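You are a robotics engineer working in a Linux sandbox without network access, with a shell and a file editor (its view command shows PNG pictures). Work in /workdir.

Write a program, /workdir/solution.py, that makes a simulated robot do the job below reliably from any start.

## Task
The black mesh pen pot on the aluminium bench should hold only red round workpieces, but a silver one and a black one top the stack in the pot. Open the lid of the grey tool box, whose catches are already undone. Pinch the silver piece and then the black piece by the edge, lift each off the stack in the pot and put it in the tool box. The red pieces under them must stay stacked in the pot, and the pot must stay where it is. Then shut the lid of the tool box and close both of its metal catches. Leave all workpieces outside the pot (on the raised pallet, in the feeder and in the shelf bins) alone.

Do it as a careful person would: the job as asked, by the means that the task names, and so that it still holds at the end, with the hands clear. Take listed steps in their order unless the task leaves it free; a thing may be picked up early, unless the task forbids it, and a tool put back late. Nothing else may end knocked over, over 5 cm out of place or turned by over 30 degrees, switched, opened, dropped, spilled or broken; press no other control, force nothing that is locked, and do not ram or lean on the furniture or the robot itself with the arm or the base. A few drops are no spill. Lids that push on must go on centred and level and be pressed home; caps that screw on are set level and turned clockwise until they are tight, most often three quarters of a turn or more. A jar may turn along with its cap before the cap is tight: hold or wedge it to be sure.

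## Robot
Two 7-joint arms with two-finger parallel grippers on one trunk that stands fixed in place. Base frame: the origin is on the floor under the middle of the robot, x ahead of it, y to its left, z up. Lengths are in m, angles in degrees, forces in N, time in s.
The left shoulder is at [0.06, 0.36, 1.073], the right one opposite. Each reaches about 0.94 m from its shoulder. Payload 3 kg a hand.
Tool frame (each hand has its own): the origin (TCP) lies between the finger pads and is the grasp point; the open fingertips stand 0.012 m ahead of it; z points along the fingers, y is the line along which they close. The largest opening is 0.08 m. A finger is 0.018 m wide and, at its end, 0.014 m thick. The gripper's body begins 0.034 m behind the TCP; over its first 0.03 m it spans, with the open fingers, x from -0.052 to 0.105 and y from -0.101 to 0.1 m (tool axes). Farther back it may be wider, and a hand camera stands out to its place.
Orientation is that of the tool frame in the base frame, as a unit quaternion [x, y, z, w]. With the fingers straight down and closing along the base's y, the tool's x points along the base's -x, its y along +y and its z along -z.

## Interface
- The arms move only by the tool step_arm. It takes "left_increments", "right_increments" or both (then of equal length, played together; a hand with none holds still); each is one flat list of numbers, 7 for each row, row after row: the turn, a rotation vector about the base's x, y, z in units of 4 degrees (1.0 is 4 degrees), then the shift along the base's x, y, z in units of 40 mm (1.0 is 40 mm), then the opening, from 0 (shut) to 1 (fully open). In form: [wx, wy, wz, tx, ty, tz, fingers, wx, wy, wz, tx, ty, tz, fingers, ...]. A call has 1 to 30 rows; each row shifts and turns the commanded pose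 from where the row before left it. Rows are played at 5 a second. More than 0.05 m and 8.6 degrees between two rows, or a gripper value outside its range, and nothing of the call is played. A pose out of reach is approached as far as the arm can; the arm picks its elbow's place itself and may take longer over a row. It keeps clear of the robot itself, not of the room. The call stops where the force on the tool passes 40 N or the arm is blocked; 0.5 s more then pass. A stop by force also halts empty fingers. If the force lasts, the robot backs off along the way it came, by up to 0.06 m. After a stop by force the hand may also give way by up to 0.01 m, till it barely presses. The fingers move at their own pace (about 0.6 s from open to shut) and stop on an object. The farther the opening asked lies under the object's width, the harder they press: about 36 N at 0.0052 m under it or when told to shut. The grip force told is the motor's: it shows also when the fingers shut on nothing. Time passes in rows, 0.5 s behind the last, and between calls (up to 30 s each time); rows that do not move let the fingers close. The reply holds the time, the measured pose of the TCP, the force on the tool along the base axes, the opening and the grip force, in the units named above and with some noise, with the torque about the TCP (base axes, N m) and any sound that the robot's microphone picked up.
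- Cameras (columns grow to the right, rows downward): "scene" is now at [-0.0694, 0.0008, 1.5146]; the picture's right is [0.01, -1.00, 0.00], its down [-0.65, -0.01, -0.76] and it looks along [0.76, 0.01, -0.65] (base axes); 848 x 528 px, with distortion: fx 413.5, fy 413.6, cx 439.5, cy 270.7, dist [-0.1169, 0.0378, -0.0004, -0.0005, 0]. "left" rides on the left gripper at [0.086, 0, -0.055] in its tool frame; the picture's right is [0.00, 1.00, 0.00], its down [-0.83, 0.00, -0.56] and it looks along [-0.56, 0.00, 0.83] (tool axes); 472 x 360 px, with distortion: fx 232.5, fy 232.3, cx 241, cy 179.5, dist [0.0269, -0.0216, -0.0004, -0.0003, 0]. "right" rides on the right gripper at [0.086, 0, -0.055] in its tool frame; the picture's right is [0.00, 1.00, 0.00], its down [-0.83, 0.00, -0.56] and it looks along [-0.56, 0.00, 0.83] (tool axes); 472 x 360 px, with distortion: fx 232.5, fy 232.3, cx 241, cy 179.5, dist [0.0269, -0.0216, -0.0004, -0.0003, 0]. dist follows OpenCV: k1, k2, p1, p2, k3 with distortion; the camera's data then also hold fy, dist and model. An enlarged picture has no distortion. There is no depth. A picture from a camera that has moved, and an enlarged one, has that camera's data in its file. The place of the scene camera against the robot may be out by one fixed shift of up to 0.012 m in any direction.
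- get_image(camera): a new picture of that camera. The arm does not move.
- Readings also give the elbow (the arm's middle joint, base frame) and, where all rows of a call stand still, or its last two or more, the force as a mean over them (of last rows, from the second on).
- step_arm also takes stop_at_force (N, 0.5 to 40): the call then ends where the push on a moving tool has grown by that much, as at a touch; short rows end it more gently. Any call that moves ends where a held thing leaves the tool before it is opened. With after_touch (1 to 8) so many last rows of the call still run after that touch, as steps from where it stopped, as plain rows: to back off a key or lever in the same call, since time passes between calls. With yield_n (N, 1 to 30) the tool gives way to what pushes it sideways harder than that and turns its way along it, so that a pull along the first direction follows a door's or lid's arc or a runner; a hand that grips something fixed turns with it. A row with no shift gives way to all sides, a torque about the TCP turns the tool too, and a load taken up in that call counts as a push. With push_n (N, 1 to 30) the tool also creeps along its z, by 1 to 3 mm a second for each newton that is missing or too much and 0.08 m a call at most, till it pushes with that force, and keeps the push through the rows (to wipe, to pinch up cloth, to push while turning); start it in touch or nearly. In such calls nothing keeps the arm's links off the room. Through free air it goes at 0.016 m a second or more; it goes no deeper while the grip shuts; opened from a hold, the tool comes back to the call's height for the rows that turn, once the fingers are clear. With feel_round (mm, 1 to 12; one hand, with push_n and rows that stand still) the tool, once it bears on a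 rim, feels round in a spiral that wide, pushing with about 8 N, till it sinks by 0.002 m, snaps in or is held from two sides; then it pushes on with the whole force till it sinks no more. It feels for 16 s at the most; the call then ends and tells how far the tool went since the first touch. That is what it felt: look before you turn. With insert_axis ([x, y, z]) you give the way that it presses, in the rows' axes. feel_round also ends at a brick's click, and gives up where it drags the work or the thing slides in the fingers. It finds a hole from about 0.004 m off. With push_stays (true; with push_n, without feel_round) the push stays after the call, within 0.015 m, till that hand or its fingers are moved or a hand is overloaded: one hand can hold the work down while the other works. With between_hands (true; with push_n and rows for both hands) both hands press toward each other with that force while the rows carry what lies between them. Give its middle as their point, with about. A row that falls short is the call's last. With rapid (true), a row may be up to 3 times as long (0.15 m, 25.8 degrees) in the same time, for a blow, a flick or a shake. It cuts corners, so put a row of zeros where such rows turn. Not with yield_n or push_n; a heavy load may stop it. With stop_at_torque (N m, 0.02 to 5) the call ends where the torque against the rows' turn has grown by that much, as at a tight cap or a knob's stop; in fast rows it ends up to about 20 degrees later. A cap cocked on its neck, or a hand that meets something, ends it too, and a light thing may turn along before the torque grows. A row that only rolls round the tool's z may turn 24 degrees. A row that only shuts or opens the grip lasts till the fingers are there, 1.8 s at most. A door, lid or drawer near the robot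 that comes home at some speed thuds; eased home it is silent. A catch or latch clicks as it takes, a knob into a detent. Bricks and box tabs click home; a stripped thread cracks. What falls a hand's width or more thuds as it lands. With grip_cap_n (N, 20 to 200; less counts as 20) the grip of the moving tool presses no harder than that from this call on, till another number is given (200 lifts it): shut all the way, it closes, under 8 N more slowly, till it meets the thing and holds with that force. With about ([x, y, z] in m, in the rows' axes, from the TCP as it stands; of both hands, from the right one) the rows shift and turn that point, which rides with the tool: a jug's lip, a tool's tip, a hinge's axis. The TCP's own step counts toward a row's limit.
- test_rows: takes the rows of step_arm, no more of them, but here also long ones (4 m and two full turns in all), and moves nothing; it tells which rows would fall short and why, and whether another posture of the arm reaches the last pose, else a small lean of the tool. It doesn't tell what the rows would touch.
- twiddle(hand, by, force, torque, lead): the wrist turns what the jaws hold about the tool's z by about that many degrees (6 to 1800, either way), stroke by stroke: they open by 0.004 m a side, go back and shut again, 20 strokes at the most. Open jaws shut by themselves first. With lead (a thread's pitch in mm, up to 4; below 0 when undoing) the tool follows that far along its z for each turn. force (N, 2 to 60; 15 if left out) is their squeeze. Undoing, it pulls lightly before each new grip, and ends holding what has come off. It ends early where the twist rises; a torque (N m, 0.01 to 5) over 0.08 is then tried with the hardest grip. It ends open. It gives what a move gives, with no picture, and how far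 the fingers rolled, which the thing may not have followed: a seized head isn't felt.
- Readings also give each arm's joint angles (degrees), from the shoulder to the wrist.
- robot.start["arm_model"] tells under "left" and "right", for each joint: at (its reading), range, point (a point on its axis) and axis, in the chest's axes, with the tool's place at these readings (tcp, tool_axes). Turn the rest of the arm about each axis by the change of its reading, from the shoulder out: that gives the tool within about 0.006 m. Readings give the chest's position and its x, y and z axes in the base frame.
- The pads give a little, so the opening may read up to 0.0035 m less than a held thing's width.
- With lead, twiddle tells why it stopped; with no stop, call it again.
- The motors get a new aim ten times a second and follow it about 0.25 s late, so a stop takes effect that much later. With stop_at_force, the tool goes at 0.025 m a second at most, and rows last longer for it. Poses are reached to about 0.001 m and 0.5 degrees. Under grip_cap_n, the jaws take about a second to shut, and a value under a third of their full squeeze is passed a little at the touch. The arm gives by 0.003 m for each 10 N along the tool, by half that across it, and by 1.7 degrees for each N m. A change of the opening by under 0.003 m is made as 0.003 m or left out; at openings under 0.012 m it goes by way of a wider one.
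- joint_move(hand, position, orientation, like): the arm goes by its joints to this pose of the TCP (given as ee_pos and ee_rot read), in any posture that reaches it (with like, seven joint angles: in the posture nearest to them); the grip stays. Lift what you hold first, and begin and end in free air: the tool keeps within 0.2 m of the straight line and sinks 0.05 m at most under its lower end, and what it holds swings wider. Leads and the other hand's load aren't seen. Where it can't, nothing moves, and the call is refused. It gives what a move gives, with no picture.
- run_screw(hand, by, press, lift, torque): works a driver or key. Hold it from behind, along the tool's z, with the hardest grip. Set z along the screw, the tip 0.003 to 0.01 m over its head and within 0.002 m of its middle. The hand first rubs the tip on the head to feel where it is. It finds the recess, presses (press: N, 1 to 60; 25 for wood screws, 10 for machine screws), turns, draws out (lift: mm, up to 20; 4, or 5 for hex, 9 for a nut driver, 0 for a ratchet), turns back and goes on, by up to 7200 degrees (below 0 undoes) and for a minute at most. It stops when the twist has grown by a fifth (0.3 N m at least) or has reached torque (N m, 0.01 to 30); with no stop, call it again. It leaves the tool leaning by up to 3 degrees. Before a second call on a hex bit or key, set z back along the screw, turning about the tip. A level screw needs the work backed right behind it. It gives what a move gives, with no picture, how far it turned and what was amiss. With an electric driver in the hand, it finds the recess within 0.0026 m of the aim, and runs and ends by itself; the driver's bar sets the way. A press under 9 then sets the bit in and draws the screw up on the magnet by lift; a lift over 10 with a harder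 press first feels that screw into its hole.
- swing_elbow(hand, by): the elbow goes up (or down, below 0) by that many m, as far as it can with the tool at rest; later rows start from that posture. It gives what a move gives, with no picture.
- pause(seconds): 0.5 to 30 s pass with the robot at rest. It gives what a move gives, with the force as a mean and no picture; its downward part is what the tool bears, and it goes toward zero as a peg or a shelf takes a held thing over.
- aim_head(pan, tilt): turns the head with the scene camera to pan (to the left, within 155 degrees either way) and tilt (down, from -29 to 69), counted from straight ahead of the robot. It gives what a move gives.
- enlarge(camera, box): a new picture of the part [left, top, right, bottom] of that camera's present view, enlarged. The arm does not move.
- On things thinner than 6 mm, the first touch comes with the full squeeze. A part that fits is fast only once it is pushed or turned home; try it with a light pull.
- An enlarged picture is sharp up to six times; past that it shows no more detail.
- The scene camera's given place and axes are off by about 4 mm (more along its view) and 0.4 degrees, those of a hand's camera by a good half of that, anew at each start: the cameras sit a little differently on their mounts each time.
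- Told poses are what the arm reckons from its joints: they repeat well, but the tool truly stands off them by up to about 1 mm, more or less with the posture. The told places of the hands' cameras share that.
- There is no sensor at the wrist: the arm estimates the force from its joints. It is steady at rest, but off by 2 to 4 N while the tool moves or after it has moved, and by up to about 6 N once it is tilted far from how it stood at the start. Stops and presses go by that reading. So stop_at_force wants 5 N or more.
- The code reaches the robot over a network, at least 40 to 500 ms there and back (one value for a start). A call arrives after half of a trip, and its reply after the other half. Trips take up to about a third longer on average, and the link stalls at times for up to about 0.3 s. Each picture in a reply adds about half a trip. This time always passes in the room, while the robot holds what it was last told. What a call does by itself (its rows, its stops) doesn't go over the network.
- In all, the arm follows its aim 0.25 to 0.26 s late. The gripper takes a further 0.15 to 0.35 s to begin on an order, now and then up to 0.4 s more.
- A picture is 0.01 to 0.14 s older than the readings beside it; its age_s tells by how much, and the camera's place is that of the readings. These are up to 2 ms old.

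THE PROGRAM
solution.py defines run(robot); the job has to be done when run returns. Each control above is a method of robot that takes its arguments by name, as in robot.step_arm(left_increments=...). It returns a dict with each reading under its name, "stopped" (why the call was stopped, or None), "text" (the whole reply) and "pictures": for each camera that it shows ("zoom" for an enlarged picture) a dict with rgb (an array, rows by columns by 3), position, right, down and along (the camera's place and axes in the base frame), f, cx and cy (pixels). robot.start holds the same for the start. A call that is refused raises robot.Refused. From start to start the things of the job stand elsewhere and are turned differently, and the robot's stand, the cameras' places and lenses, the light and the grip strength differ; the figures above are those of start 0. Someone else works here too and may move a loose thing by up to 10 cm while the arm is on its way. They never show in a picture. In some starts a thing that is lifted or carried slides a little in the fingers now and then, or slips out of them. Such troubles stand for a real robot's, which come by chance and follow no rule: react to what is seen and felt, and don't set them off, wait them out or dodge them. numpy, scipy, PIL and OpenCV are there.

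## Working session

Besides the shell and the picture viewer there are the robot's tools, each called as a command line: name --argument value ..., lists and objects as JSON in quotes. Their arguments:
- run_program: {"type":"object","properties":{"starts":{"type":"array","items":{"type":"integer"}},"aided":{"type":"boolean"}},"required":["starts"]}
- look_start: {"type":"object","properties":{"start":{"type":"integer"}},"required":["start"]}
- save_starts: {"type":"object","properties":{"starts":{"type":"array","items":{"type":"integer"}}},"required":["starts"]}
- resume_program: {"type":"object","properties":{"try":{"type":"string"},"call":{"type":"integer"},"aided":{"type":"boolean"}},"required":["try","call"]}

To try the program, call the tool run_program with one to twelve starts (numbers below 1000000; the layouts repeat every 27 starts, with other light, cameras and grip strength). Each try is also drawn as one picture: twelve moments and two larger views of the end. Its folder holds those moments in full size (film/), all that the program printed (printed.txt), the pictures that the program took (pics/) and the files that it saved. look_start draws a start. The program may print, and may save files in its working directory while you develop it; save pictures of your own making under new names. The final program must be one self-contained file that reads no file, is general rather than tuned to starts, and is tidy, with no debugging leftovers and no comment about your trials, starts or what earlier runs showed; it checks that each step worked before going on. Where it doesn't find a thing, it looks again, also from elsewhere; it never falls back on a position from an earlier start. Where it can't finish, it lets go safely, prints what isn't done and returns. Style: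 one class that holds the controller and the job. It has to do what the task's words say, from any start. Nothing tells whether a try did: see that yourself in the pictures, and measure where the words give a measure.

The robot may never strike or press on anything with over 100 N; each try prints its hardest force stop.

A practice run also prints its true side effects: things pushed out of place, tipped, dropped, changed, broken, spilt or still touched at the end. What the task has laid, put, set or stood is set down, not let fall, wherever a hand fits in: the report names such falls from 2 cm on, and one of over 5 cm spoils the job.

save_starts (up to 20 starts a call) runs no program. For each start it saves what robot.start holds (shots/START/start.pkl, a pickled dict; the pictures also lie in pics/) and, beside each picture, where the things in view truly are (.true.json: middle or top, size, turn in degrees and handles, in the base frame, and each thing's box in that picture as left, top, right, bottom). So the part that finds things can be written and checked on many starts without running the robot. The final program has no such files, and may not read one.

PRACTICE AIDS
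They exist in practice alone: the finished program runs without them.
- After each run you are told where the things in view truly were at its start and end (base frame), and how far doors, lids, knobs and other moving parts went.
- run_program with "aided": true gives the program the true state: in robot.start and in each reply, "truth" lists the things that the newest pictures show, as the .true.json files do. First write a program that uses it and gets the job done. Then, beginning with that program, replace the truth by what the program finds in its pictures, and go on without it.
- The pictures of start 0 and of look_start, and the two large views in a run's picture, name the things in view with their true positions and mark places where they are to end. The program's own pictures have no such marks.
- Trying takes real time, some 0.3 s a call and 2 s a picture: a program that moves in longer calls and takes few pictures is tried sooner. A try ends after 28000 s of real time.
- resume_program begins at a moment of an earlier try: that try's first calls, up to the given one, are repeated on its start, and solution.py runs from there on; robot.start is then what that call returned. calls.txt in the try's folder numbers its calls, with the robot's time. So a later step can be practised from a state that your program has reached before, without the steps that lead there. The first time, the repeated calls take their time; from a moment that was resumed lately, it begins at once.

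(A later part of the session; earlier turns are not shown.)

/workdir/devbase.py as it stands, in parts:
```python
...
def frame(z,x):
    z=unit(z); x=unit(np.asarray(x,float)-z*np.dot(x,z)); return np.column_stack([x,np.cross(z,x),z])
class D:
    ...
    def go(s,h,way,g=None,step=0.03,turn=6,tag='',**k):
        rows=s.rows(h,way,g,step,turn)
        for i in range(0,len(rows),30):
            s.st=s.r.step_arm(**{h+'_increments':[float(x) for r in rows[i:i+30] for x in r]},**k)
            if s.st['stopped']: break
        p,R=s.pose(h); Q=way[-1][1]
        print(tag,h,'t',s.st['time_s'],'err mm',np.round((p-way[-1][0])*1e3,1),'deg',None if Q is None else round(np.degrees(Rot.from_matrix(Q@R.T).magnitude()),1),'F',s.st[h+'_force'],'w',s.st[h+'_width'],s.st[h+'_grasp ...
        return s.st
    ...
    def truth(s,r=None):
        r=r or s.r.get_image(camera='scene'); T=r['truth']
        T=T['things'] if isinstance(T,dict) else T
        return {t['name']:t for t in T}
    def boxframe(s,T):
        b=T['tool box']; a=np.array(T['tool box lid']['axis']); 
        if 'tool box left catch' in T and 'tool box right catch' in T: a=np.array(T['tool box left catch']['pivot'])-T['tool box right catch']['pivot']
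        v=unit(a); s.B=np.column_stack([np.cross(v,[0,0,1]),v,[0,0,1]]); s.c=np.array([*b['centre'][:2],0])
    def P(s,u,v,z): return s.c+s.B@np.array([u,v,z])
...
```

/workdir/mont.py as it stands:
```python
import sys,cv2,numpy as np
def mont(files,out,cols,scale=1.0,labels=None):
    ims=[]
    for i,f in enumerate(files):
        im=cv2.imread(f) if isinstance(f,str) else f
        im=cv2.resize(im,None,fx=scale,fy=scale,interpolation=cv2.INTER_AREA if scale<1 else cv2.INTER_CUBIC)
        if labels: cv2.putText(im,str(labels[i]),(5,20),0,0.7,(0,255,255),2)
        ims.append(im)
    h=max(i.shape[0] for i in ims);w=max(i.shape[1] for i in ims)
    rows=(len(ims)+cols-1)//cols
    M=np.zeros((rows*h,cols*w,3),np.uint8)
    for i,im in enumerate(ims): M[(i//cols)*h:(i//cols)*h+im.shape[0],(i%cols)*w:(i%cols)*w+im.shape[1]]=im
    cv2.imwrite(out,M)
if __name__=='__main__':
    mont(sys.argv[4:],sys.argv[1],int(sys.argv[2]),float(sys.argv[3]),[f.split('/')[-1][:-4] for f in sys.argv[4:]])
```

run_program --starts '[23]' --aided true

```text
start 23: the program ran to its end; ended at 39 s after 36 calls; force stops 0; side effects: none; picture: runs/005_start23/film.png
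truly, at the start (base frame, m): tool box lid middle [0.564, -0.088, 0.946], turned to -0.0 degrees (shut 0.0, open 105.0); round workpiece middle [0.53, 0.21, 0.897], turned -90.0 degrees; tool box middle [0.562, -0.089, 0.841], turned 25.0 degrees; round workpiece middle [0.53, 0.21, 0.874], turned -90.0 degrees; tool box left catch middle [0.399, -0.043, 0.861], turned to 100.0 degrees (shut 0.0, open 100.0); tool box right catch middle [0.495, -0.245, 0.861], turned to 100.0 degrees (shut 0.0, open 100.0); round workpiece middle [0.53, 0.21, 0.852], turned -90.0 degrees
truly, at the end (base frame, m): tool box lid middle [0.72, -0.014, 0.994], turned to 105.0 degrees (shut 0.0, open 105.0); round workpiece middle [0.53, 0.21, 0.897], turned -90.0 degrees; tool box middle [0.563, -0.089, 0.841], turned 25.0 degrees; round workpiece middle [0.53, 0.21, 0.874], turned -90.0 degrees; tool box left catch middle [0.399, -0.042, 0.861], turned to 100.0 degrees (shut 0.0, open 100.0); tool box right catch middle [0.495, -0.245, 0.861], turned to 100.0 degrees (shut 0.0, open 100.0); round workpiece middle [0.53, 0.21, 0.852], turned -90.0 degrees
truly, parts that move: tool box lid turns from 0 (shut) to 105 (open) degrees: -0 at the start, -0 to 105 on the way, 105 at the end; tool box left catch turns from 0 (shut) to 100 (open) degrees: 100 at the start, 100 to 100 on the way, 100 at the end; tool box right catch turns from 0 (shut) to 100 (open) degrees: 100 at the start, 100 to 100 on the way, 100 at the end; FEED key slides from 0 (shut) to 2 (open) mm: -0 at the start, -0 to -0 on the way, -0 at the end; main switch turns from 0 (shut) to 90 (open) degrees: 0 at the start, 0 to 0 on the way, 0 at the end; TEST key slides from 0 (shut) to 2 (open) mm: -0 at the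 start, -0 to -0 on the way, -0 at the end; top bench drawer unit drawer slides from 0 (shut) to 455 (open) mm: 0 at the start, 0 to 0 on the way, 0 at the end; emergency stop button slides from 0 (shut) to 6 (open) mm: 0 at the start, 0 to 0 on the way, 0 at the end
: (100.0, [0.495, -0.245, 0.861], None)}
40 right t 17.1 err mm [-0.8 -0.4 -0.1] deg 0.2 F [-4.0, -2.7, -0.6] w 0.0698 24.1 stop None {}
    F box [-4.4 -1.  -0.5]
    {'tool box lid': (38.8, [0.609, -0.067, 1.002], None), 'tool box': (None, [0.563, -0.089, 0.841], 25.0), 'tool box left catch': (100.0, [0.399, -0.042, 0.861], None), 'tool box right catch': (100.0, [0.495, -0.245, 0.861], None)}
60 right t 20.1 err mm [-0.   0.1  1.2] deg 0.2 F [-3.0, -2.3, 4.0] w 0.0698 24.5 stop None {}
    F box [-2.6 -0.3  2.7]
    {'tool box lid': (59.1, [0.643, -0.051, 1.015], None), 'tool box': (None, [0.563, -0.088, 0.841], 25.0), 'tool box left catch': (100.0, [0.399, -0.042, 0.861], None), 'tool box right catch': (100.0, [0.495, -0.245, 0.861], None)}
75 right t 23.2 err mm [0.7 0.6 1.4] deg 0.2 F [-2.9, -1.5, 5.6] w 0.0698 24.3 stop None {}
    F box [-3.  -0.3  4.7]
    {'tool box lid': (74.2, [0.669, -0.038, 1.016], None), 'tool box': (None, [0.563, -0.088, 0.841], 25.0), 'tool box left catch': (100.0, [0.399, -0.042, 0.861], None), 'tool box right catch': (100.0, [0.495, -0.245, 0.861], None)}
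90 right t 26.2 err mm [0.7 0.2 1.7] deg 0.4 F [1.1, 0.3, 9.1] w 0.0698 23.3 stop None {}
    F box [ 1.  -0.2  8.3]
    {'tool box lid': (88.9, [0.695, -0.026, 1.009], None), 'tool box': (None, [0.563, -0.089, 0.841], 25.0), 'tool box left catch': (100.0, [0.399, -0.042, 0.861], None), 'tool box right catch': (100.0, [0.495, -0.245, 0.861], None)}
103 right t 29.3 err mm [0.4 0.  1.7] deg 0.2 F [4.8, 0.6, 10.2] w 0.0698 23.9 stop None {}
    F box [ 4.4 -1.2  9.8]
    {'tool box lid': (101.6, [0.715, -0.017, 0.998], None), 'tool box': (None, [0.563, -0.089, 0.841], 25.0), 'tool box left catch': (100.0, [0.399, -0.042, 0.861], None), 'tool box right catch': (100.0, [0.495, -0.245, 0.861], None)}
grip 0.0799 0.1 [0.5, -0.5, -0.5]
 right t 34.0 err mm [ -2.9  -1.  -28.5] deg 0.7 F [1.4, 0.2, -0.1] w 0.0799 0.0 stop None {}
    {'tool box lid': (105.0, [0.72, -0.014, 0.994], None), 'tool box': (None, [0.563, -0.089, 0.841], 25.0), 'tool box left catch': (100.0, [0.399, -0.042, 0.861], None), 'tool box right catch': (100.0, [0.495, -0.245, 0.861], None)}
 right t 38.9 err mm [-0.5  0.5 -0.5] deg None F [0.9, 0.5, -0.5] w 0.0799 0.0 stop None {}
    {'tool box lid': (105.0, [0.72, -0.014, 0.994], None), 'tool box': (None, [0.563, -0.089, 0.841], 25.0), 'tool box left catch': (100.0, [0.399, -0.042, 0.861], None), 'tool box right catch': (100.0, [0.495, -0.245, 0.861], None)}
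```

```bash
cd /workdir; grep -v "tool box" runs/005_start23/printed.txt | head -12; python3 mont.py v/m.png 3 1.0 $(ls runs/005_start23/pics/*zoom*.png)
```

```text
 right t 3.7 err mm [-0.2  0.1 -0.3] deg 0.3 F [0.8, -1.2, -0.8] w 0.0799 0.1 stop None {}
 right t 5.0 err mm [ 0.3 -0.5 -0.8] deg 0.2 F [0.7, -0.9, 0.4] w 0.0799 0.1 stop None {}
 right t 6.5 err mm [-0.2  0.5  0.9] deg 0.3 F [0.2, -1.0, -0.1] w 0.0799 0.0 stop None {}
grip 0.0698 24.2 [0.0, -1.1, 0.0]
5 right t 10.2 err mm [-0.3 -0.3 -2. ] deg 0.1 F [-0.2, 0.5, -3.1] w 0.0698 23.7 stop None {}
    F box [ 0.5  0.4 -3.5]
20 right t 14.1 err mm [ 0.5 -0.1  1.7] deg 0.1 F [0.8, -0.8, -3.9] w 0.0698 23.7 stop None {}
    F box [-1.  -2.4 -3.8]
40 right t 17.1 err mm [-0.8 -0.4 -0.1] deg 0.2 F [-4.0, -2.7, -0.6] w 0.0698 24.1 stop None {}
    F box [-4.4 -1.  -0.5]
60 right t 20.1 err mm [-0.   0.1  1.2] deg 0.2 F [-3.0, -2.3, 4.0] w 0.0698 24.5 stop None {}
    F box [-2.6 -0.3  2.7]
```

View /workdir/v/m.png

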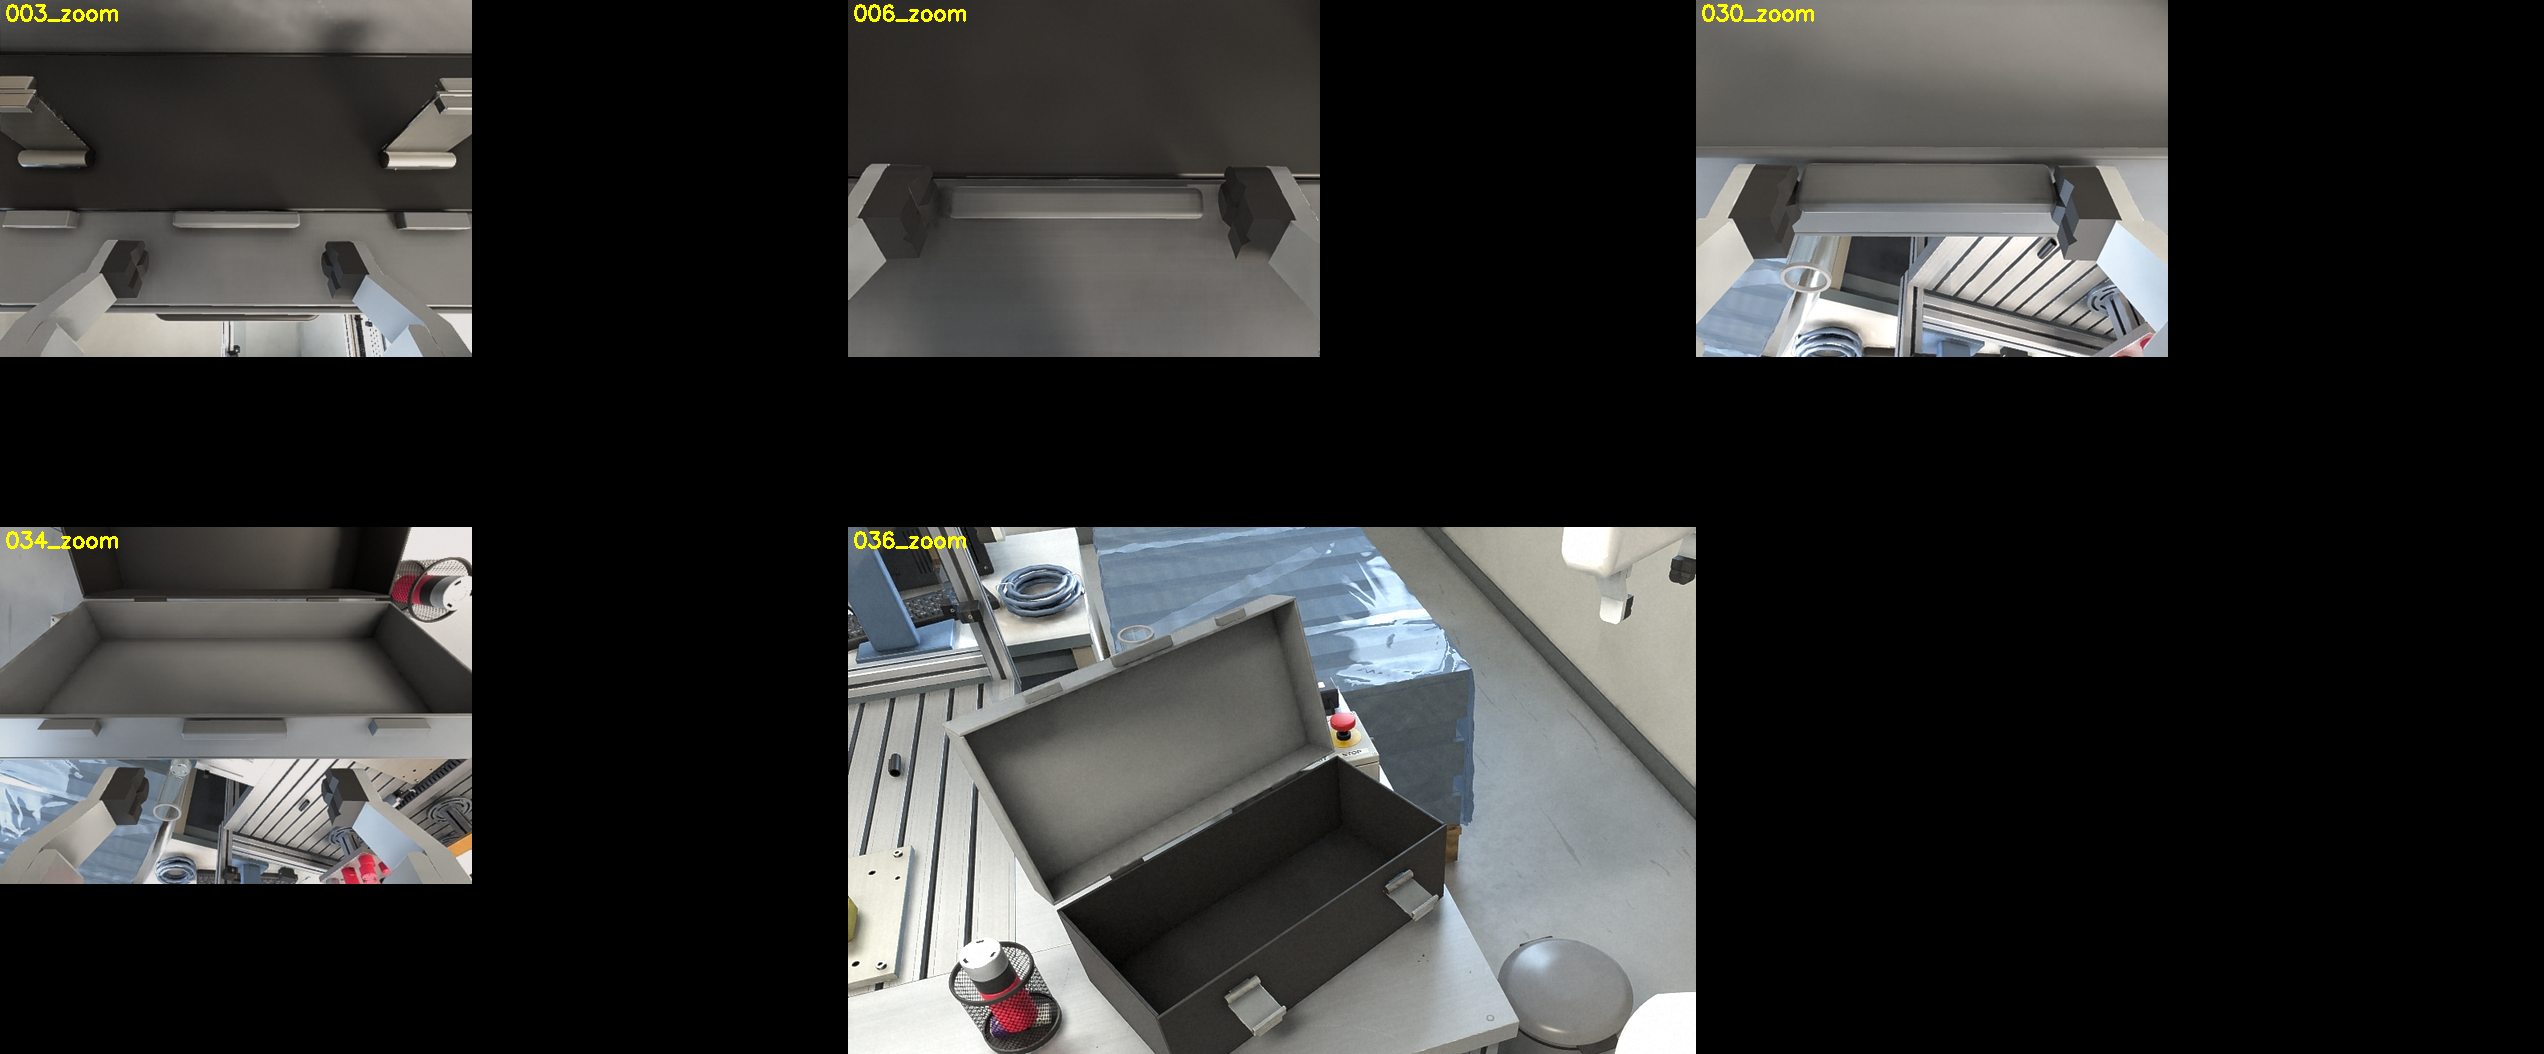

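```bash
cd /workdir; cat > job.py <<'E'
def run(robot):
    d=D(robot); T=d.truth(robot.start); d.boxframe(T); d.c=d.P(0.002,0,0)
    h='right'
    def tool(beta):
        b=np.radians(beta); return d.B@frame([np.sin(b),0,-np.cos(b)],[-np.cos(b),0,-np.sin(b)])
    C=np.array([-0.009,0,0.012-0.008])
    def at(ph,v,beta,off=(0,0,0)):
        R=tool(beta); s,c=np.sin(np.radians(ph)),np.cos(np.radians(ph)); q=0.046*np.array([-s,c])+0.0125*np.array([-c,-s])
        return d.P(-0.103+q[0]+off[0],v+off[1],0.872+q[1]+off[2])-R@C,R
    def rep():
        T=d.truth(); print('   ',[(k[9:12],t.get('now') if 'now' in t else t['centre']) for k,t in T.items() if 'box' in k],[l for l in d.st['text'].split('\n') if 'sound' in l or 'click' in l or 'hear' in l])
    for v,be,seq in[(-0.112,40,[100,90,70,50,30,20,15,10,6,3,0,-3]),(0.112,35,[100,50,15,8])]:
        d.go(h,[at(100,v,be,(-0.02,0,0.12))],g=0); d.go(h,[at(100,v,be,(-0.02,0,0.01))]); d.go(h,[at(110,v,be,(-0.003,0,0))],step=0.01)
        robot.enlarge(camera=h,box=[90,130,390,360])
        a=110
        for b in seq:
            d.go(h,[at(t,v,be) for t in np.linspace(a,b,5)[1:]],tag=b); a=b; rep()
            if b in(50,10,-3,8): robot.enlarge(camera=h,box=[90,130,390,360])
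        d.go(h,[at(a,v,be,(-0.03,0,0.01))]); rep()
        robot.enlarge(camera=h,box=[90,130,390,360])
        d.go(h,[at(a,v,be,(-0.06,0,0.1))]); rep()
    d.go(h,[(np.array([0.4,-0.4,1.25]),None)])
    robot.enlarge(camera='scene',box=[230,230,480,400]);rep()
E
cat devbase.py job.py > solution.py
```

```text
(no output)
```

run_program --starts '[23]' --aided true

```text
start 23: the program ran to its end; ended at 47 s after 58 calls; force stops 0; side effects: none; picture: runs/006_start23/film.png
truly, at the start (base frame, m): tool box lid middle [0.564, -0.088, 0.946], turned to -0.0 degrees (shut 0.0, open 105.0); round workpiece middle [0.53, 0.21, 0.897], turned -90.0 degrees; tool box middle [0.562, -0.089, 0.841], turned 25.0 degrees; round workpiece middle [0.53, 0.21, 0.874], turned -90.0 degrees; tool box left catch middle [0.399, -0.043, 0.861], turned to 100.0 degrees (shut 0.0, open 100.0); tool box right catch middle [0.495, -0.245, 0.861], turned to 100.0 degrees (shut 0.0, open 100.0); round workpiece middle [0.53, 0.21, 0.852], turned -90.0 degrees
truly, at the end (base frame, m): tool box lid middle [0.565, -0.088, 0.946], turned to -0.0 degrees (shut 0.0, open 105.0); round workpiece middle [0.53, 0.21, 0.897], turned -90.0 degrees; tool box middle [0.563, -0.089, 0.841], turned 25.0 degrees; round workpiece middle [0.53, 0.21, 0.874], turned -90.0 degrees; tool box left catch middle [0.418, -0.033, 0.901], turned to 0.1 degrees (shut 0.0, open 100.0); tool box right catch middle [0.495, -0.244, 0.861], turned to 100.0 degrees (shut 0.0, open 100.0); round workpiece middle [0.53, 0.21, 0.852], turned -90.0 degrees
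truly, parts that move: tool box lid turns from 0 (shut) to 105 (open) degrees: -0 at the start, -0 to -0 on the way, -0 at the end; tool box left catch turns from 0 (shut) to 100 (open) degrees: 100 at the start, 0.1 to 100 on the way, 0.1 at the end; tool box right catch turns from 0 (shut) to 100 (open) degrees: 100 at the start, 100 to 100 on the way, 100 at the end; emergency stop button slides from 0 (shut) to 6 (open) mm: 0 at the start, 0 to 0 on the way, 0 at the end; TEST key slides from 0 (shut) to 2 (open) mm: -0 at the start, -0 to -0 on the way, -0 at the end; FEED key slides from 0 (shut) to 2 (open) mm: -0 at the start, -0 to -0 on the way, -0 at the end; main switch turns from 0 (shut) to 90 (open) degrees: 0 at the start, 0 to 0 on the way, 0 at the end; top bench drawer unit drawer slides from 0 (shut) to 455 (open) mm: 0 at the start, 0 to 0 on the way, 0 at the end
F [-1.3, -1.0, -1.4] w 0.0 16.5 stop None {}
    [('lid', -0.0), ('', [0.562, -0.089, 0.841]), ('lef', 100.0), ('rig', 100.0)] []
3 right t 19.9 err mm [-0.8 -0.1 -0.4] deg 0.2 F [-1.1, -0.3, -1.3] w 0.0 16.5 stop None {}
    [('lid', -0.0), ('', [0.562, -0.089, 0.841]), ('lef', 100.0), ('rig', 100.0)] []
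0 right t 21.5 err mm [0.1 0.3 0.3] deg 0.2 F [-2.1, 0.3, -1.1] w 0.0 16.5 stop None {}
    [('lid', -0.0), ('', [0.562, -0.089, 0.841]), ('lef', 100.0), ('rig', 100.0)] []
-3 right t 23.2 err mm [ 0.2 -0.2 -0.3] deg 0.2 F [-1.6, -1.2, -1.6] w 0.0 16.5 stop None {}
    [('lid', -0.0), ('', [0.562, -0.089, 0.841]), ('lef', 100.0), ('rig', 100.0)] []
 right t 24.7 err mm [-0.   0.1  0.4] deg 0.5 F [0.6, -0.1, 0.8] w 0.0 16.6 stop None {}
    [('lid', -0.0), ('', [0.562, -0.089, 0.841]), ('lef', 100.0), ('rig', 100.0)] []
 right t 26.9 err mm [ 0.3  0.4 -0.1] deg 0.3 F [1.5, -0.9, 0.9] w 0.0 16.5 stop None {}
    [('lid', -0.0), ('', [0.562, -0.089, 0.841]), ('lef', 100.0), ('rig', 100.0)] []
 right t 29.3 err mm [ 0.  -0.2 -0.2] deg 0.1 F [0.6, -2.0, -1.4] w 0.0 17.2 stop None {}
 right t 31.1 err mm [-0.4  0.6  1.3] deg 0.3 F [-1.2, -1.9, -0.4] w 0.0 16.3 stop None {}
 right t 32.3 err mm [ 0.2 -0.6 -0.6] deg 0.1 F [-1.0, -0.4, -1.7] w 0.0 17.2 stop None {}
100 right t 34.0 err mm [-0.7 -0.7 -0.2] deg 0.2 F [-1.5, -1.0, -2.9] w 0.0 17.0 stop None {}
    [('lid', -0.0), ('', [0.562, -0.089, 0.841]), ('lef', 92.4), ('rig', 100.0)] []
50 right t 35.7 err mm [ 0.7  1.4 -0. ] deg 0.3 F [0.6, -0.7, -2.3] w 0.0 16.5 stop None {}
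    [('lid', -0.0), ('', [0.563, -0.089, 0.841]), ('lef', 44.8), ('rig', 100.0)] []
15 right t 37.5 err mm [ 0.1 -0.4  0.7] deg 0.2 F [0.1, -1.3, -1.0] w 0.0 16.9 stop None {}
    [('lid', -0.0), ('', [0.563, -0.089, 0.841]), ('lef', 0.1), ('rig', 100.0)] []
8 right t 39.2 err mm [-0.2 -0.6 -0.7] deg 0.4 F [-0.1, 0.1, -0.3] w 0.0 16.6 stop None {}
    [('lid', -0.0), ('', [0.563, -0.089, 0.841]), ('lef', 0.1), ('rig', 100.0)] []
 right t 40.8 err mm [-0.   0.6 -0.3] deg 0.4 F [0.0, -0.5, -0.8] w 0.0 16.6 stop None {}
    [('lid', -0.0), ('', [0.563, -0.089, 0.841]), ('lef', 0.1), ('rig', 100.0)] []
 right t 42.7 err mm [-0.   0.2  0.2] deg 0.4 F [0.2, -0.9, -0.5] w 0.0 16.3 stop None {}
    [('lid', -0.0), ('', [0.563, -0.089, 0.841]), ('lef', 0.1), ('rig', 100.0)] []
 right t 46.4 err mm [ 0.3 -0.6  0.6] deg None F [0.5, 0.4, -0.3] w 0.0 16.5 stop None {}
    [('lid', -0.0), ('', [0.563, -0.089, 0.841]), ('lef', 0.1), ('rig', 100.0)] []
```

```bash
cd /workdir; R=$(ls -d runs/*|tail -1); cut -c1-150 $R/printed.txt | head -36; python3 mont.py v/m.png 4 1.0 $(ls $R/pics/*zoom*.png | head -8)
```

```text
 right t 3.2 err mm [-0.5  0.5 -0.9] deg 0.3 F [-0.3, -0.2, -0.2] w 0.0 16.2 stop None {}
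 right t 4.8 err mm [ 0.2  0.9 46.2] deg 0.4 F [-0.8, -0.6, -0.5] w 0.0 16.3 stop None {}
 right t 5.7 err mm [-18.   -8.4  62.5] deg 0.4 F [-1.2, -0.3, 0.4] w 0.0 16.7 stop None {}
100 right t 6.8 err mm [-16.4  -7.6  53.1] deg 0.8 F [0.9, -1.6, 0.3] w 0.0 16.7 stop None {}
    [('lid', -0.0), ('', [0.562, -0.089, 0.841]), ('lef', 100.0), ('rig', 100.0)] []
90 right t 7.8 err mm [-12.5  -6.2  43.9] deg 0.8 F [-0.2, 0.4, -1.1] w 0.0 16.4 stop None {}
    [('lid', -0.0), ('', [0.562, -0.089, 0.841]), ('lef', 100.0), ('rig', 100.0)] []
70 right t 8.9 err mm [-11.3  -5.4  25.8] deg 0.8 F [0.4, -1.4, -0.6] w 0.0 16.5 stop None {}
    [('lid', -0.0), ('', [0.562, -0.089, 0.841]), ('lef', 100.0), ('rig', 100.0)] []
50 right t 10.0 err mm [-13.6  -6.8   8.7] deg 0.8 F [0.5, -0.2, 0.0] w 0.0 16.5 stop None {}
    [('lid', -0.0), ('', [0.562, -0.089, 0.841]), ('lef', 100.0), ('rig', 100.0)] []
30 right t 11.2 err mm [-16.   -8.6  -5.8] deg 0.8 F [1.2, 0.8, -1.3] w 0.0 16.7 stop None {}
    [('lid', -0.0), ('', [0.562, -0.089, 0.841]), ('lef', 100.0), ('rig', 100.0)] []
20 right t 12.9 err mm [-0.5  0.5 -0. ] deg 0.3 F [-0.7, -0.7, -2.3] w 0.0 16.4 stop None {}
    [('lid', -0.0), ('', [0.562, -0.089, 0.841]), ('lef', 100.0), ('rig', 100.0)] []
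15 right t 14.6 err mm [-0.  -0.3  0.1] deg 0.3 F [-0.6, 0.3, -1.0] w 0.0 16.7 stop None {}
    [('lid', -0.0), ('', [0.562, -0.089, 0.841]), ('lef', 100.0), ('rig', 100.0)] []
10 right t 16.3 err mm [ 0.5 -0.3 -0. ] deg 0.2 F [0.1, -0.2, -0.3] w 0.0 16.8 stop None {}
    [('lid', -0.0), ('', [0.562, -0.089, 0.841]), ('lef', 100.0), ('rig', 100.0)] []
6 right t 18.2 err mm [-0.   0.5 -0.1] deg 0.6 F [-1.3, -1.0, -1.4] w 0.0 16.5 stop None {}
    [('lid', -0.0), ('', [0.562, -0.089, 0.841]), ('lef', 100.0), ('rig', 100.0)] []
3 right t 19.9 err mm [-0.8 -0.1 -0.4] deg 0.2 F [-1.1, -0.3, -1.3] w 0.0 16.5 stop None {}
    [('lid', -0.0), ('', [0.562, -0.089, 0.841]), ('lef', 100.0), ('rig', 100.0)] []
0 right t 21.5 err mm [0.1 0.3 0.3] deg 0.2 F [-2.1, 0.3, -1.1] w 0.0 16.5 stop None {}
    [('lid', -0.0), ('', [0.562, -0.089, 0.841]), ('lef', 100.0), ('rig', 100.0)] []
-3 right t 23.2 err mm [ 0.2 -0.2 -0.3] deg 0.2 F [-1.6, -1.2, -1.6] w 0.0 16.5 stop None {}
    [('lid', -0.0), ('', [0.562, -0.089, 0.841]), ('lef', 100.0), ('rig', 100.0)] []
 right t 24.7 err mm [-0.   0.1  0.4] deg 0.5 F [0.6, -0.1, 0.8] w 0.0 16.6 stop None {}
    [('lid', -0.0), ('', [0.562, -0.089, 0.841]), ('lef', 100.0), ('rig', 100.0)] []
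 right t 26.9 err mm [ 0.3  0.4 -0.1] deg 0.3 F [1.5, -0.9, 0.9] w 0.0 16.5 stop None {}
    [('lid', -0.0), ('', [0.562, -0.089, 0.841]), ('lef', 100.0), ('rig', 100.0)] []
 right t 29.3 err mm [ 0.  -0.2 -0.2] deg 0.1 F [0.6, -2.0, -1.4] w 0.0 17.2 stop None {}
 right t 31.1 err mm [-0.4  0.6  1.3] deg 0.3 F [-1.2, -1.9, -0.4] w 0.0 16.3 stop None {}
 right t 32.3 err mm [ 0.2 -0.6 -0.6] deg 0.1 F [-1.0, -0.4, -1.7] w 0.0 17.2 stop None {}
100 right t 34.0 err mm [-0.7 -0.7 -0.2] deg 0.2 F [-1.5, -1.0, -2.9] w 0.0 17.0 stop None {}
    [('lid', -0.0), ('', [0.562, -0.089, 0.841]), ('lef', 92.4), ('rig', 100.0)] []
```

View /workdir/v/m.png

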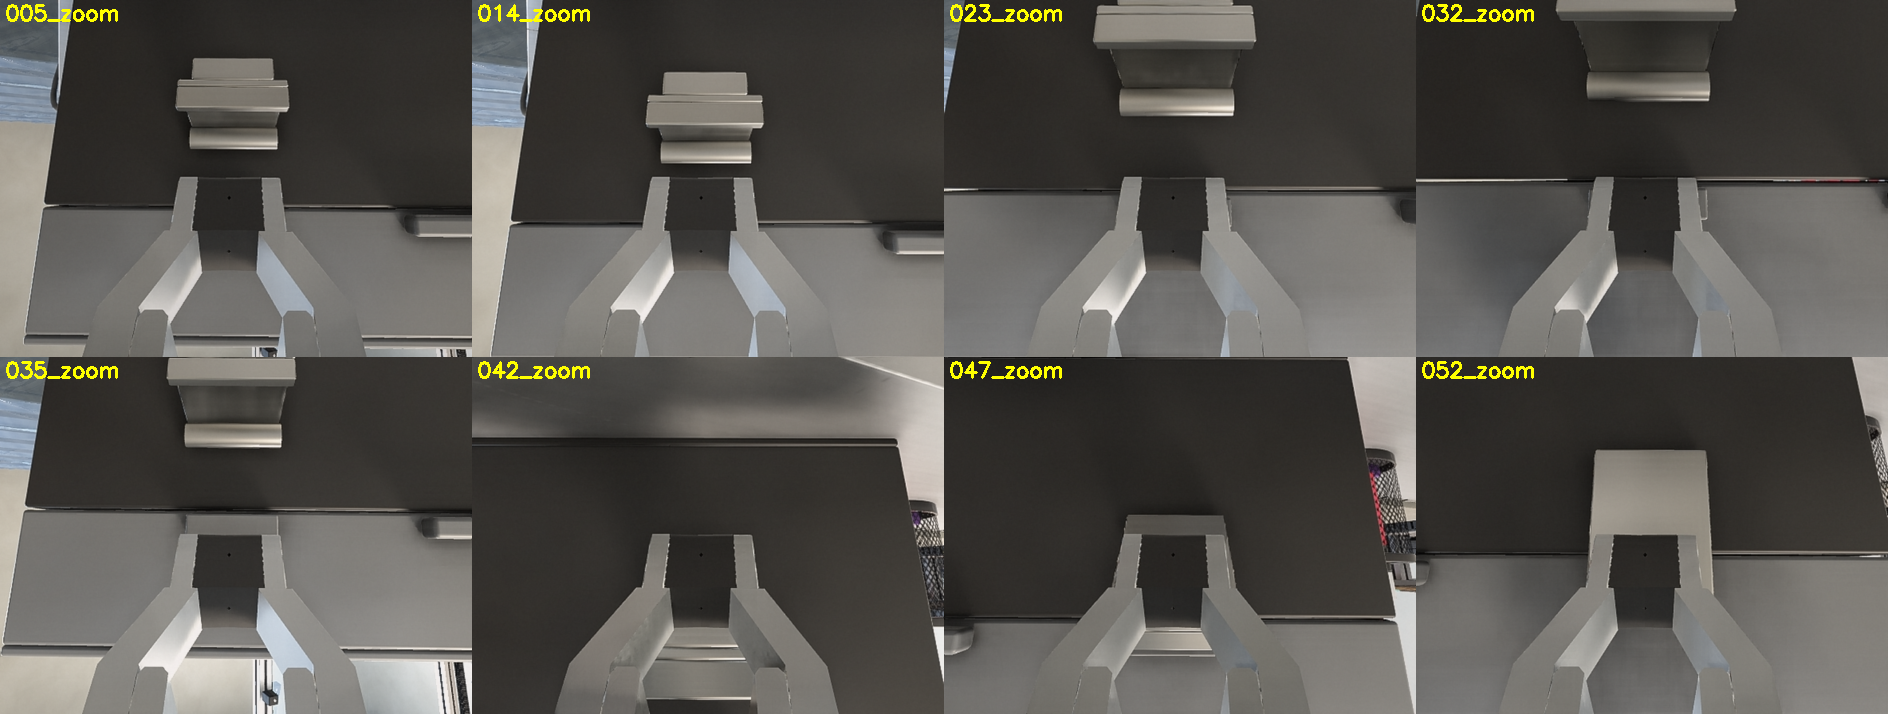

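```bash
cd /workdir; cat > job.py <<'E'
def run(robot):
    d=D(robot); T=d.truth(robot.start); d.boxframe(T); d.c=d.P(0.002,0,0)
    h='right'; log=[]
    def tool(beta):
        b=np.radians(beta); return d.B@frame([np.sin(b),0,-np.cos(b)],[-np.cos(b),0,-np.sin(b)])
    def J(tag): print(tag,d.st['time_s'],d.st[h+'_ee_pos'],d.st[h+'_joint angles'],d.st[h+'_elbow']); log.append({k:v for k,v in d.st.items() if k not in('pictures',)})
    d.go(h,[(d.P(-0.17,-0.112,0.97),tool(40))],g=0); J('pre')
    r=robot.test_rows(right_increments=[0,0,0,0,0,-1,0]*3); print(r['text'])
    r=robot.test_rows(right_increments=[0,0,0,0,0,1,0]*3); print(r['text'],r.keys())
    d.go(h,[(np.array([0.45,-0.2,1.25]),tool(0))],g=0.6); J('up')
    q=Rot.from_matrix(tool(0)).as_quat().tolist()
    like=np.array(d.st[h+'_joint angles'],float)+[-50,0,45,0,0,0,0]
    d.st=robot.joint_move(hand=h,position=[0.45,-0.2,1.25],orientation=q,like=like.tolist()); print(like); J('jm'); print(d.st['text'][:200])
    for k in range(4):
        d.go(h,[(np.array([0.45+0.1*(k%2==0),-0.2,1.25]),tool(0))]); J('after')
    d.go(h,[(np.array([0.45,-0.2,1.25]),tool(0))]*20); J('still')
    robot.aim_head(pan=0,tilt=20)
    d.go('left',[(np.array([0.3,0.55,1.3]),None)])
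    for nm,R in[('a',frame([0,0,-1],[0,1,0])),('b',frame([0,0,-1],[1,0,0])),('c',frame([0,0,-1],[0,-1,0])),('d',frame([0,0,-1],[-1,0,0]))]:
        try: d.st=robot.joint_move(hand=h,position=[0.45,-0.1,1.3],orientation=Rot.from_matrix(R).as_quat().tolist())
        except robot.Refused as e: print('refused',e)
        J(nm); r=robot.enlarge(camera='scene',box=[390,70,670,320])
    pickle.dump(log,open('log.pkl','wb'))
E
cat devbase.py job.py > solution.py
```

```text
(no output)
```

run_program --starts '[23]' --aided true

```text
start 23: the program ran to its end; ended at 40 s after 20 calls; force stops 0; side effects: none; picture: runs/007_start23/film.png
truly, at the start (base frame, m): tool box lid middle [0.564, -0.088, 0.946], turned to -0.0 degrees (shut 0.0, open 105.0); round workpiece middle [0.53, 0.21, 0.897], turned -90.0 degrees; tool box middle [0.562, -0.089, 0.841], turned 25.0 degrees; round workpiece middle [0.53, 0.21, 0.874], turned -90.0 degrees; tool box left catch middle [0.399, -0.043, 0.861], turned to 100.0 degrees (shut 0.0, open 100.0); tool box right catch middle [0.495, -0.245, 0.861], turned to 100.0 degrees (shut 0.0, open 100.0); round workpiece middle [0.53, 0.21, 0.852], turned -90.0 degrees
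truly, at the end (base frame, m): tool box lid middle [0.564, -0.088, 0.946], turned to -0.0 degrees (shut 0.0, open 105.0); round workpiece middle [0.53, 0.21, 0.897], turned -90.0 degrees; tool box middle [0.562, -0.089, 0.841], turned 25.0 degrees; round workpiece middle [0.53, 0.21, 0.874], turned -90.0 degrees; tool box left catch middle [0.399, -0.043, 0.861], turned to 100.0 degrees (shut 0.0, open 100.0); tool box right catch middle [0.495, -0.245, 0.861], turned to 100.0 degrees (shut 0.0, open 100.0); round workpiece middle [0.53, 0.21, 0.852], turned -90.0 degrees
truly, parts that move: tool box lid turns from 0 (shut) to 105 (open) degrees: -0 at the start, -0 to -0 on the way, -0 at the end; tool box left catch turns from 0 (shut) to 100 (open) degrees: 100 at the start, 100 to 100 on the way, 100 at the end; tool box right catch turns from 0 (shut) to 100 (open) degrees: 100 at the start, 100 to 100 on the way, 100 at the end; emergency stop button slides from 0 (shut) to 6 (open) mm: 0 at the start, 0 to 0 on the way, 0 at the end; TEST key slides from 0 (shut) to 2 (open) mm: -0 at the start, -0 to -0 on the way, -0 at the end; FEED key slides from 0 (shut) to 2 (open) mm: -0 at the start, -0 to -0 on the way, -0 at the end
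 [-1.1  1.4 -0.3] deg 0.2 F [-0.6, -0.1, 0.1] w 0.0 16.2 stop None {}
pre 3.1 [0.4572, -0.2609, 0.9697] [54.1, -22.0, -39.6, 173.8, 17.4, -16.9, -32.0] [0.0679, -0.4389, 1.39]
right hand would fall short: row 2, 3 (row 2: joint 4, 6 at its end (1 is at the shoulder); short by 0.016 m and 0.0 degrees; another posture of the arm reaches the last pose)
every row is in reach dict_keys(['stopped', 'text', 'every row is in reach', 'truth', 'pictures'])
 right t 6.1 err mm [ 0.5 -1.   0. ] deg 0.3 F [-0.1, -0.2, -0.2] w 0.0482 0.1 stop None {}
up 6.1 [0.4505, -0.201, 1.25] [10.3, -24.6, 9.3, 117.2, 3.6, 87.2, -6.8] [0.0009, -0.3569, 1.394]
[-39.7 -24.6  54.3 117.2   3.6  87.2  -6.8]
jm 8.0 [0.4497, -0.1999, 1.2504] [-25.8, -31.9, 35.3, 116.7, 17.8, 90.0, -19.8] [-0.0177, -0.2689, 1.377]
time_s: 8.0
left_ee_pos: [0.475, 0.0965, 1.3233]
left_ee_rot: [0.001, 1.0, 0.001, 0.0]
left_force: [-0.3, -0.3, -0.2]
left_wrist_torque: [0.09, 0.13, -0.14]
left_width: 0.0799
left_grasp_force: 0.1
le
 right t 9.4 err mm [ 0.8  0.4 -0.2] deg 0.3 F [-0.7, 0.4, 0.2] w 0.0482 0.0 stop None {}
after 9.4 [0.5508, -0.1996, 1.2498] [-29.9, -10.5, 43.1, 100.6, 7.2, 87.3, -13.2] [0.0891, -0.312, 1.395]
 right t 10.9 err mm [-0.5 -0.1 -0.5] deg 0.2 F [1.1, -1.4, -0.2] w 0.0482 0.0 stop None {}
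after 10.9 [0.4495, -0.2001, 1.2495] [-25.7, -31.9, 35.2, 116.8, 17.9, 90.1, -20.2] [-0.018, -0.2699, 1.3769]
 right t 12.4 err mm [-0.5 -0.1 -0.1] deg 0.2 F [0.9, -0.4, -0.3] w 0.0482 0.0 stop None {}
after 12.4 [0.5495, -0.2001, 1.2499] [-29.9, -10.9, 43.0, 100.9, 7.5, 87.3, -13.5] [0.088, -0.3108, 1.3951]
 right t 14.0 err mm [-0.3 -0.4  0.4] deg 0.3 F [0.6, 0.4, -0.4] w 0.0482 0.0 stop None {}
after 14.0 [0.4497, -0.2004, 1.2504] [-26.1, -31.9, 35.6, 116.5, 17.7, 90.3, -19.9] [-0.0179, -0.2689, 1.377]
 right t 18.6 err mm [ 0.3  0.5 -0.6] deg 0.3 F [0.6, 0.0, -1.0] w 0.0482 0.1 stop None {}
still 18.6 [0.4503, -0.1995, 1.2494] [-26.1, -31.7, 35.8, 116.5, 17.7, 90.1, -19.8] [-0.0171, -0.2691, 1.377]
 left t 24.1 err mm [-0.6  0.4 -0.6] deg None F [0.5, -0.4, 0.2] w 0.0799 0.1 stop None {}
a 27.6 [0.4503, -0.1001, 1.3004] [-56.1, -42.9, 56.1, 97.5, 36.1, 106.3, 92.9] [0.0159, -0.171, 1.336]
b 34.0 [0.4499, -0.1003, 1.3003] [86.4, -20.6, -41.6, 100.0, -13.5, 95.4, -134.5] [0.1109, -0.416, 1.391]
c 37.0 [0.4502, -0.1002, 1.2999] [19.0, -14.6, 12.2, 100.4, 3.0, 93.7, -59.0] [0.0531, -0.3439, 1.3989]
d 40.0 [0.4503, -0.0999, 1.2994] [-47.8, -35.5, 55.5, 98.5, 29.1, 102.0, 8.8] [0.0129, -0.2061, 1.3569]
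```

```bash
cd /workdir; R=$(ls -d runs/*|tail -1); cut -c1-330 $R/printed.txt | grep -v "err mm"| head -20; python3 mont.py v/m.png 2 1.3 $(ls $R/pics/*zoom*.png | head -8)
```

```text
pre 3.1 [0.4572, -0.2609, 0.9697] [54.1, -22.0, -39.6, 173.8, 17.4, -16.9, -32.0] [0.0679, -0.4389, 1.39]
right hand would fall short: row 2, 3 (row 2: joint 4, 6 at its end (1 is at the shoulder); short by 0.016 m and 0.0 degrees; another posture of the arm reaches the last pose)
every row is in reach dict_keys(['stopped', 'text', 'every row is in reach', 'truth', 'pictures'])
up 6.1 [0.4505, -0.201, 1.25] [10.3, -24.6, 9.3, 117.2, 3.6, 87.2, -6.8] [0.0009, -0.3569, 1.394]
[-39.7 -24.6  54.3 117.2   3.6  87.2  -6.8]
jm 8.0 [0.4497, -0.1999, 1.2504] [-25.8, -31.9, 35.3, 116.7, 17.8, 90.0, -19.8] [-0.0177, -0.2689, 1.377]
time_s: 8.0
left_ee_pos: [0.475, 0.0965, 1.3233]
left_ee_rot: [0.001, 1.0, 0.001, 0.0]
left_force: [-0.3, -0.3, -0.2]
left_wrist_torque: [0.09, 0.13, -0.14]
left_width: 0.0799
left_grasp_force: 0.1
le
after 9.4 [0.5508, -0.1996, 1.2498] [-29.9, -10.5, 43.1, 100.6, 7.2, 87.3, -13.2] [0.0891, -0.312, 1.395]
after 10.9 [0.4495, -0.2001, 1.2495] [-25.7, -31.9, 35.2, 116.8, 17.9, 90.1, -20.2] [-0.018, -0.2699, 1.3769]
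after 12.4 [0.5495, -0.2001, 1.2499] [-29.9, -10.9, 43.0, 100.9, 7.5, 87.3, -13.5] [0.088, -0.3108, 1.3951]
after 14.0 [0.4497, -0.2004, 1.2504] [-26.1, -31.9, 35.6, 116.5, 17.7, 90.3, -19.9] [-0.0179, -0.2689, 1.377]
still 18.6 [0.4503, -0.1995, 1.2494] [-26.1, -31.7, 35.8, 116.5, 17.7, 90.1, -19.8] [-0.0171, -0.2691, 1.377]
a 27.6 [0.4503, -0.1001, 1.3004] [-56.1, -42.9, 56.1, 97.5, 36.1, 106.3, 92.9] [0.0159, -0.171, 1.336]
```

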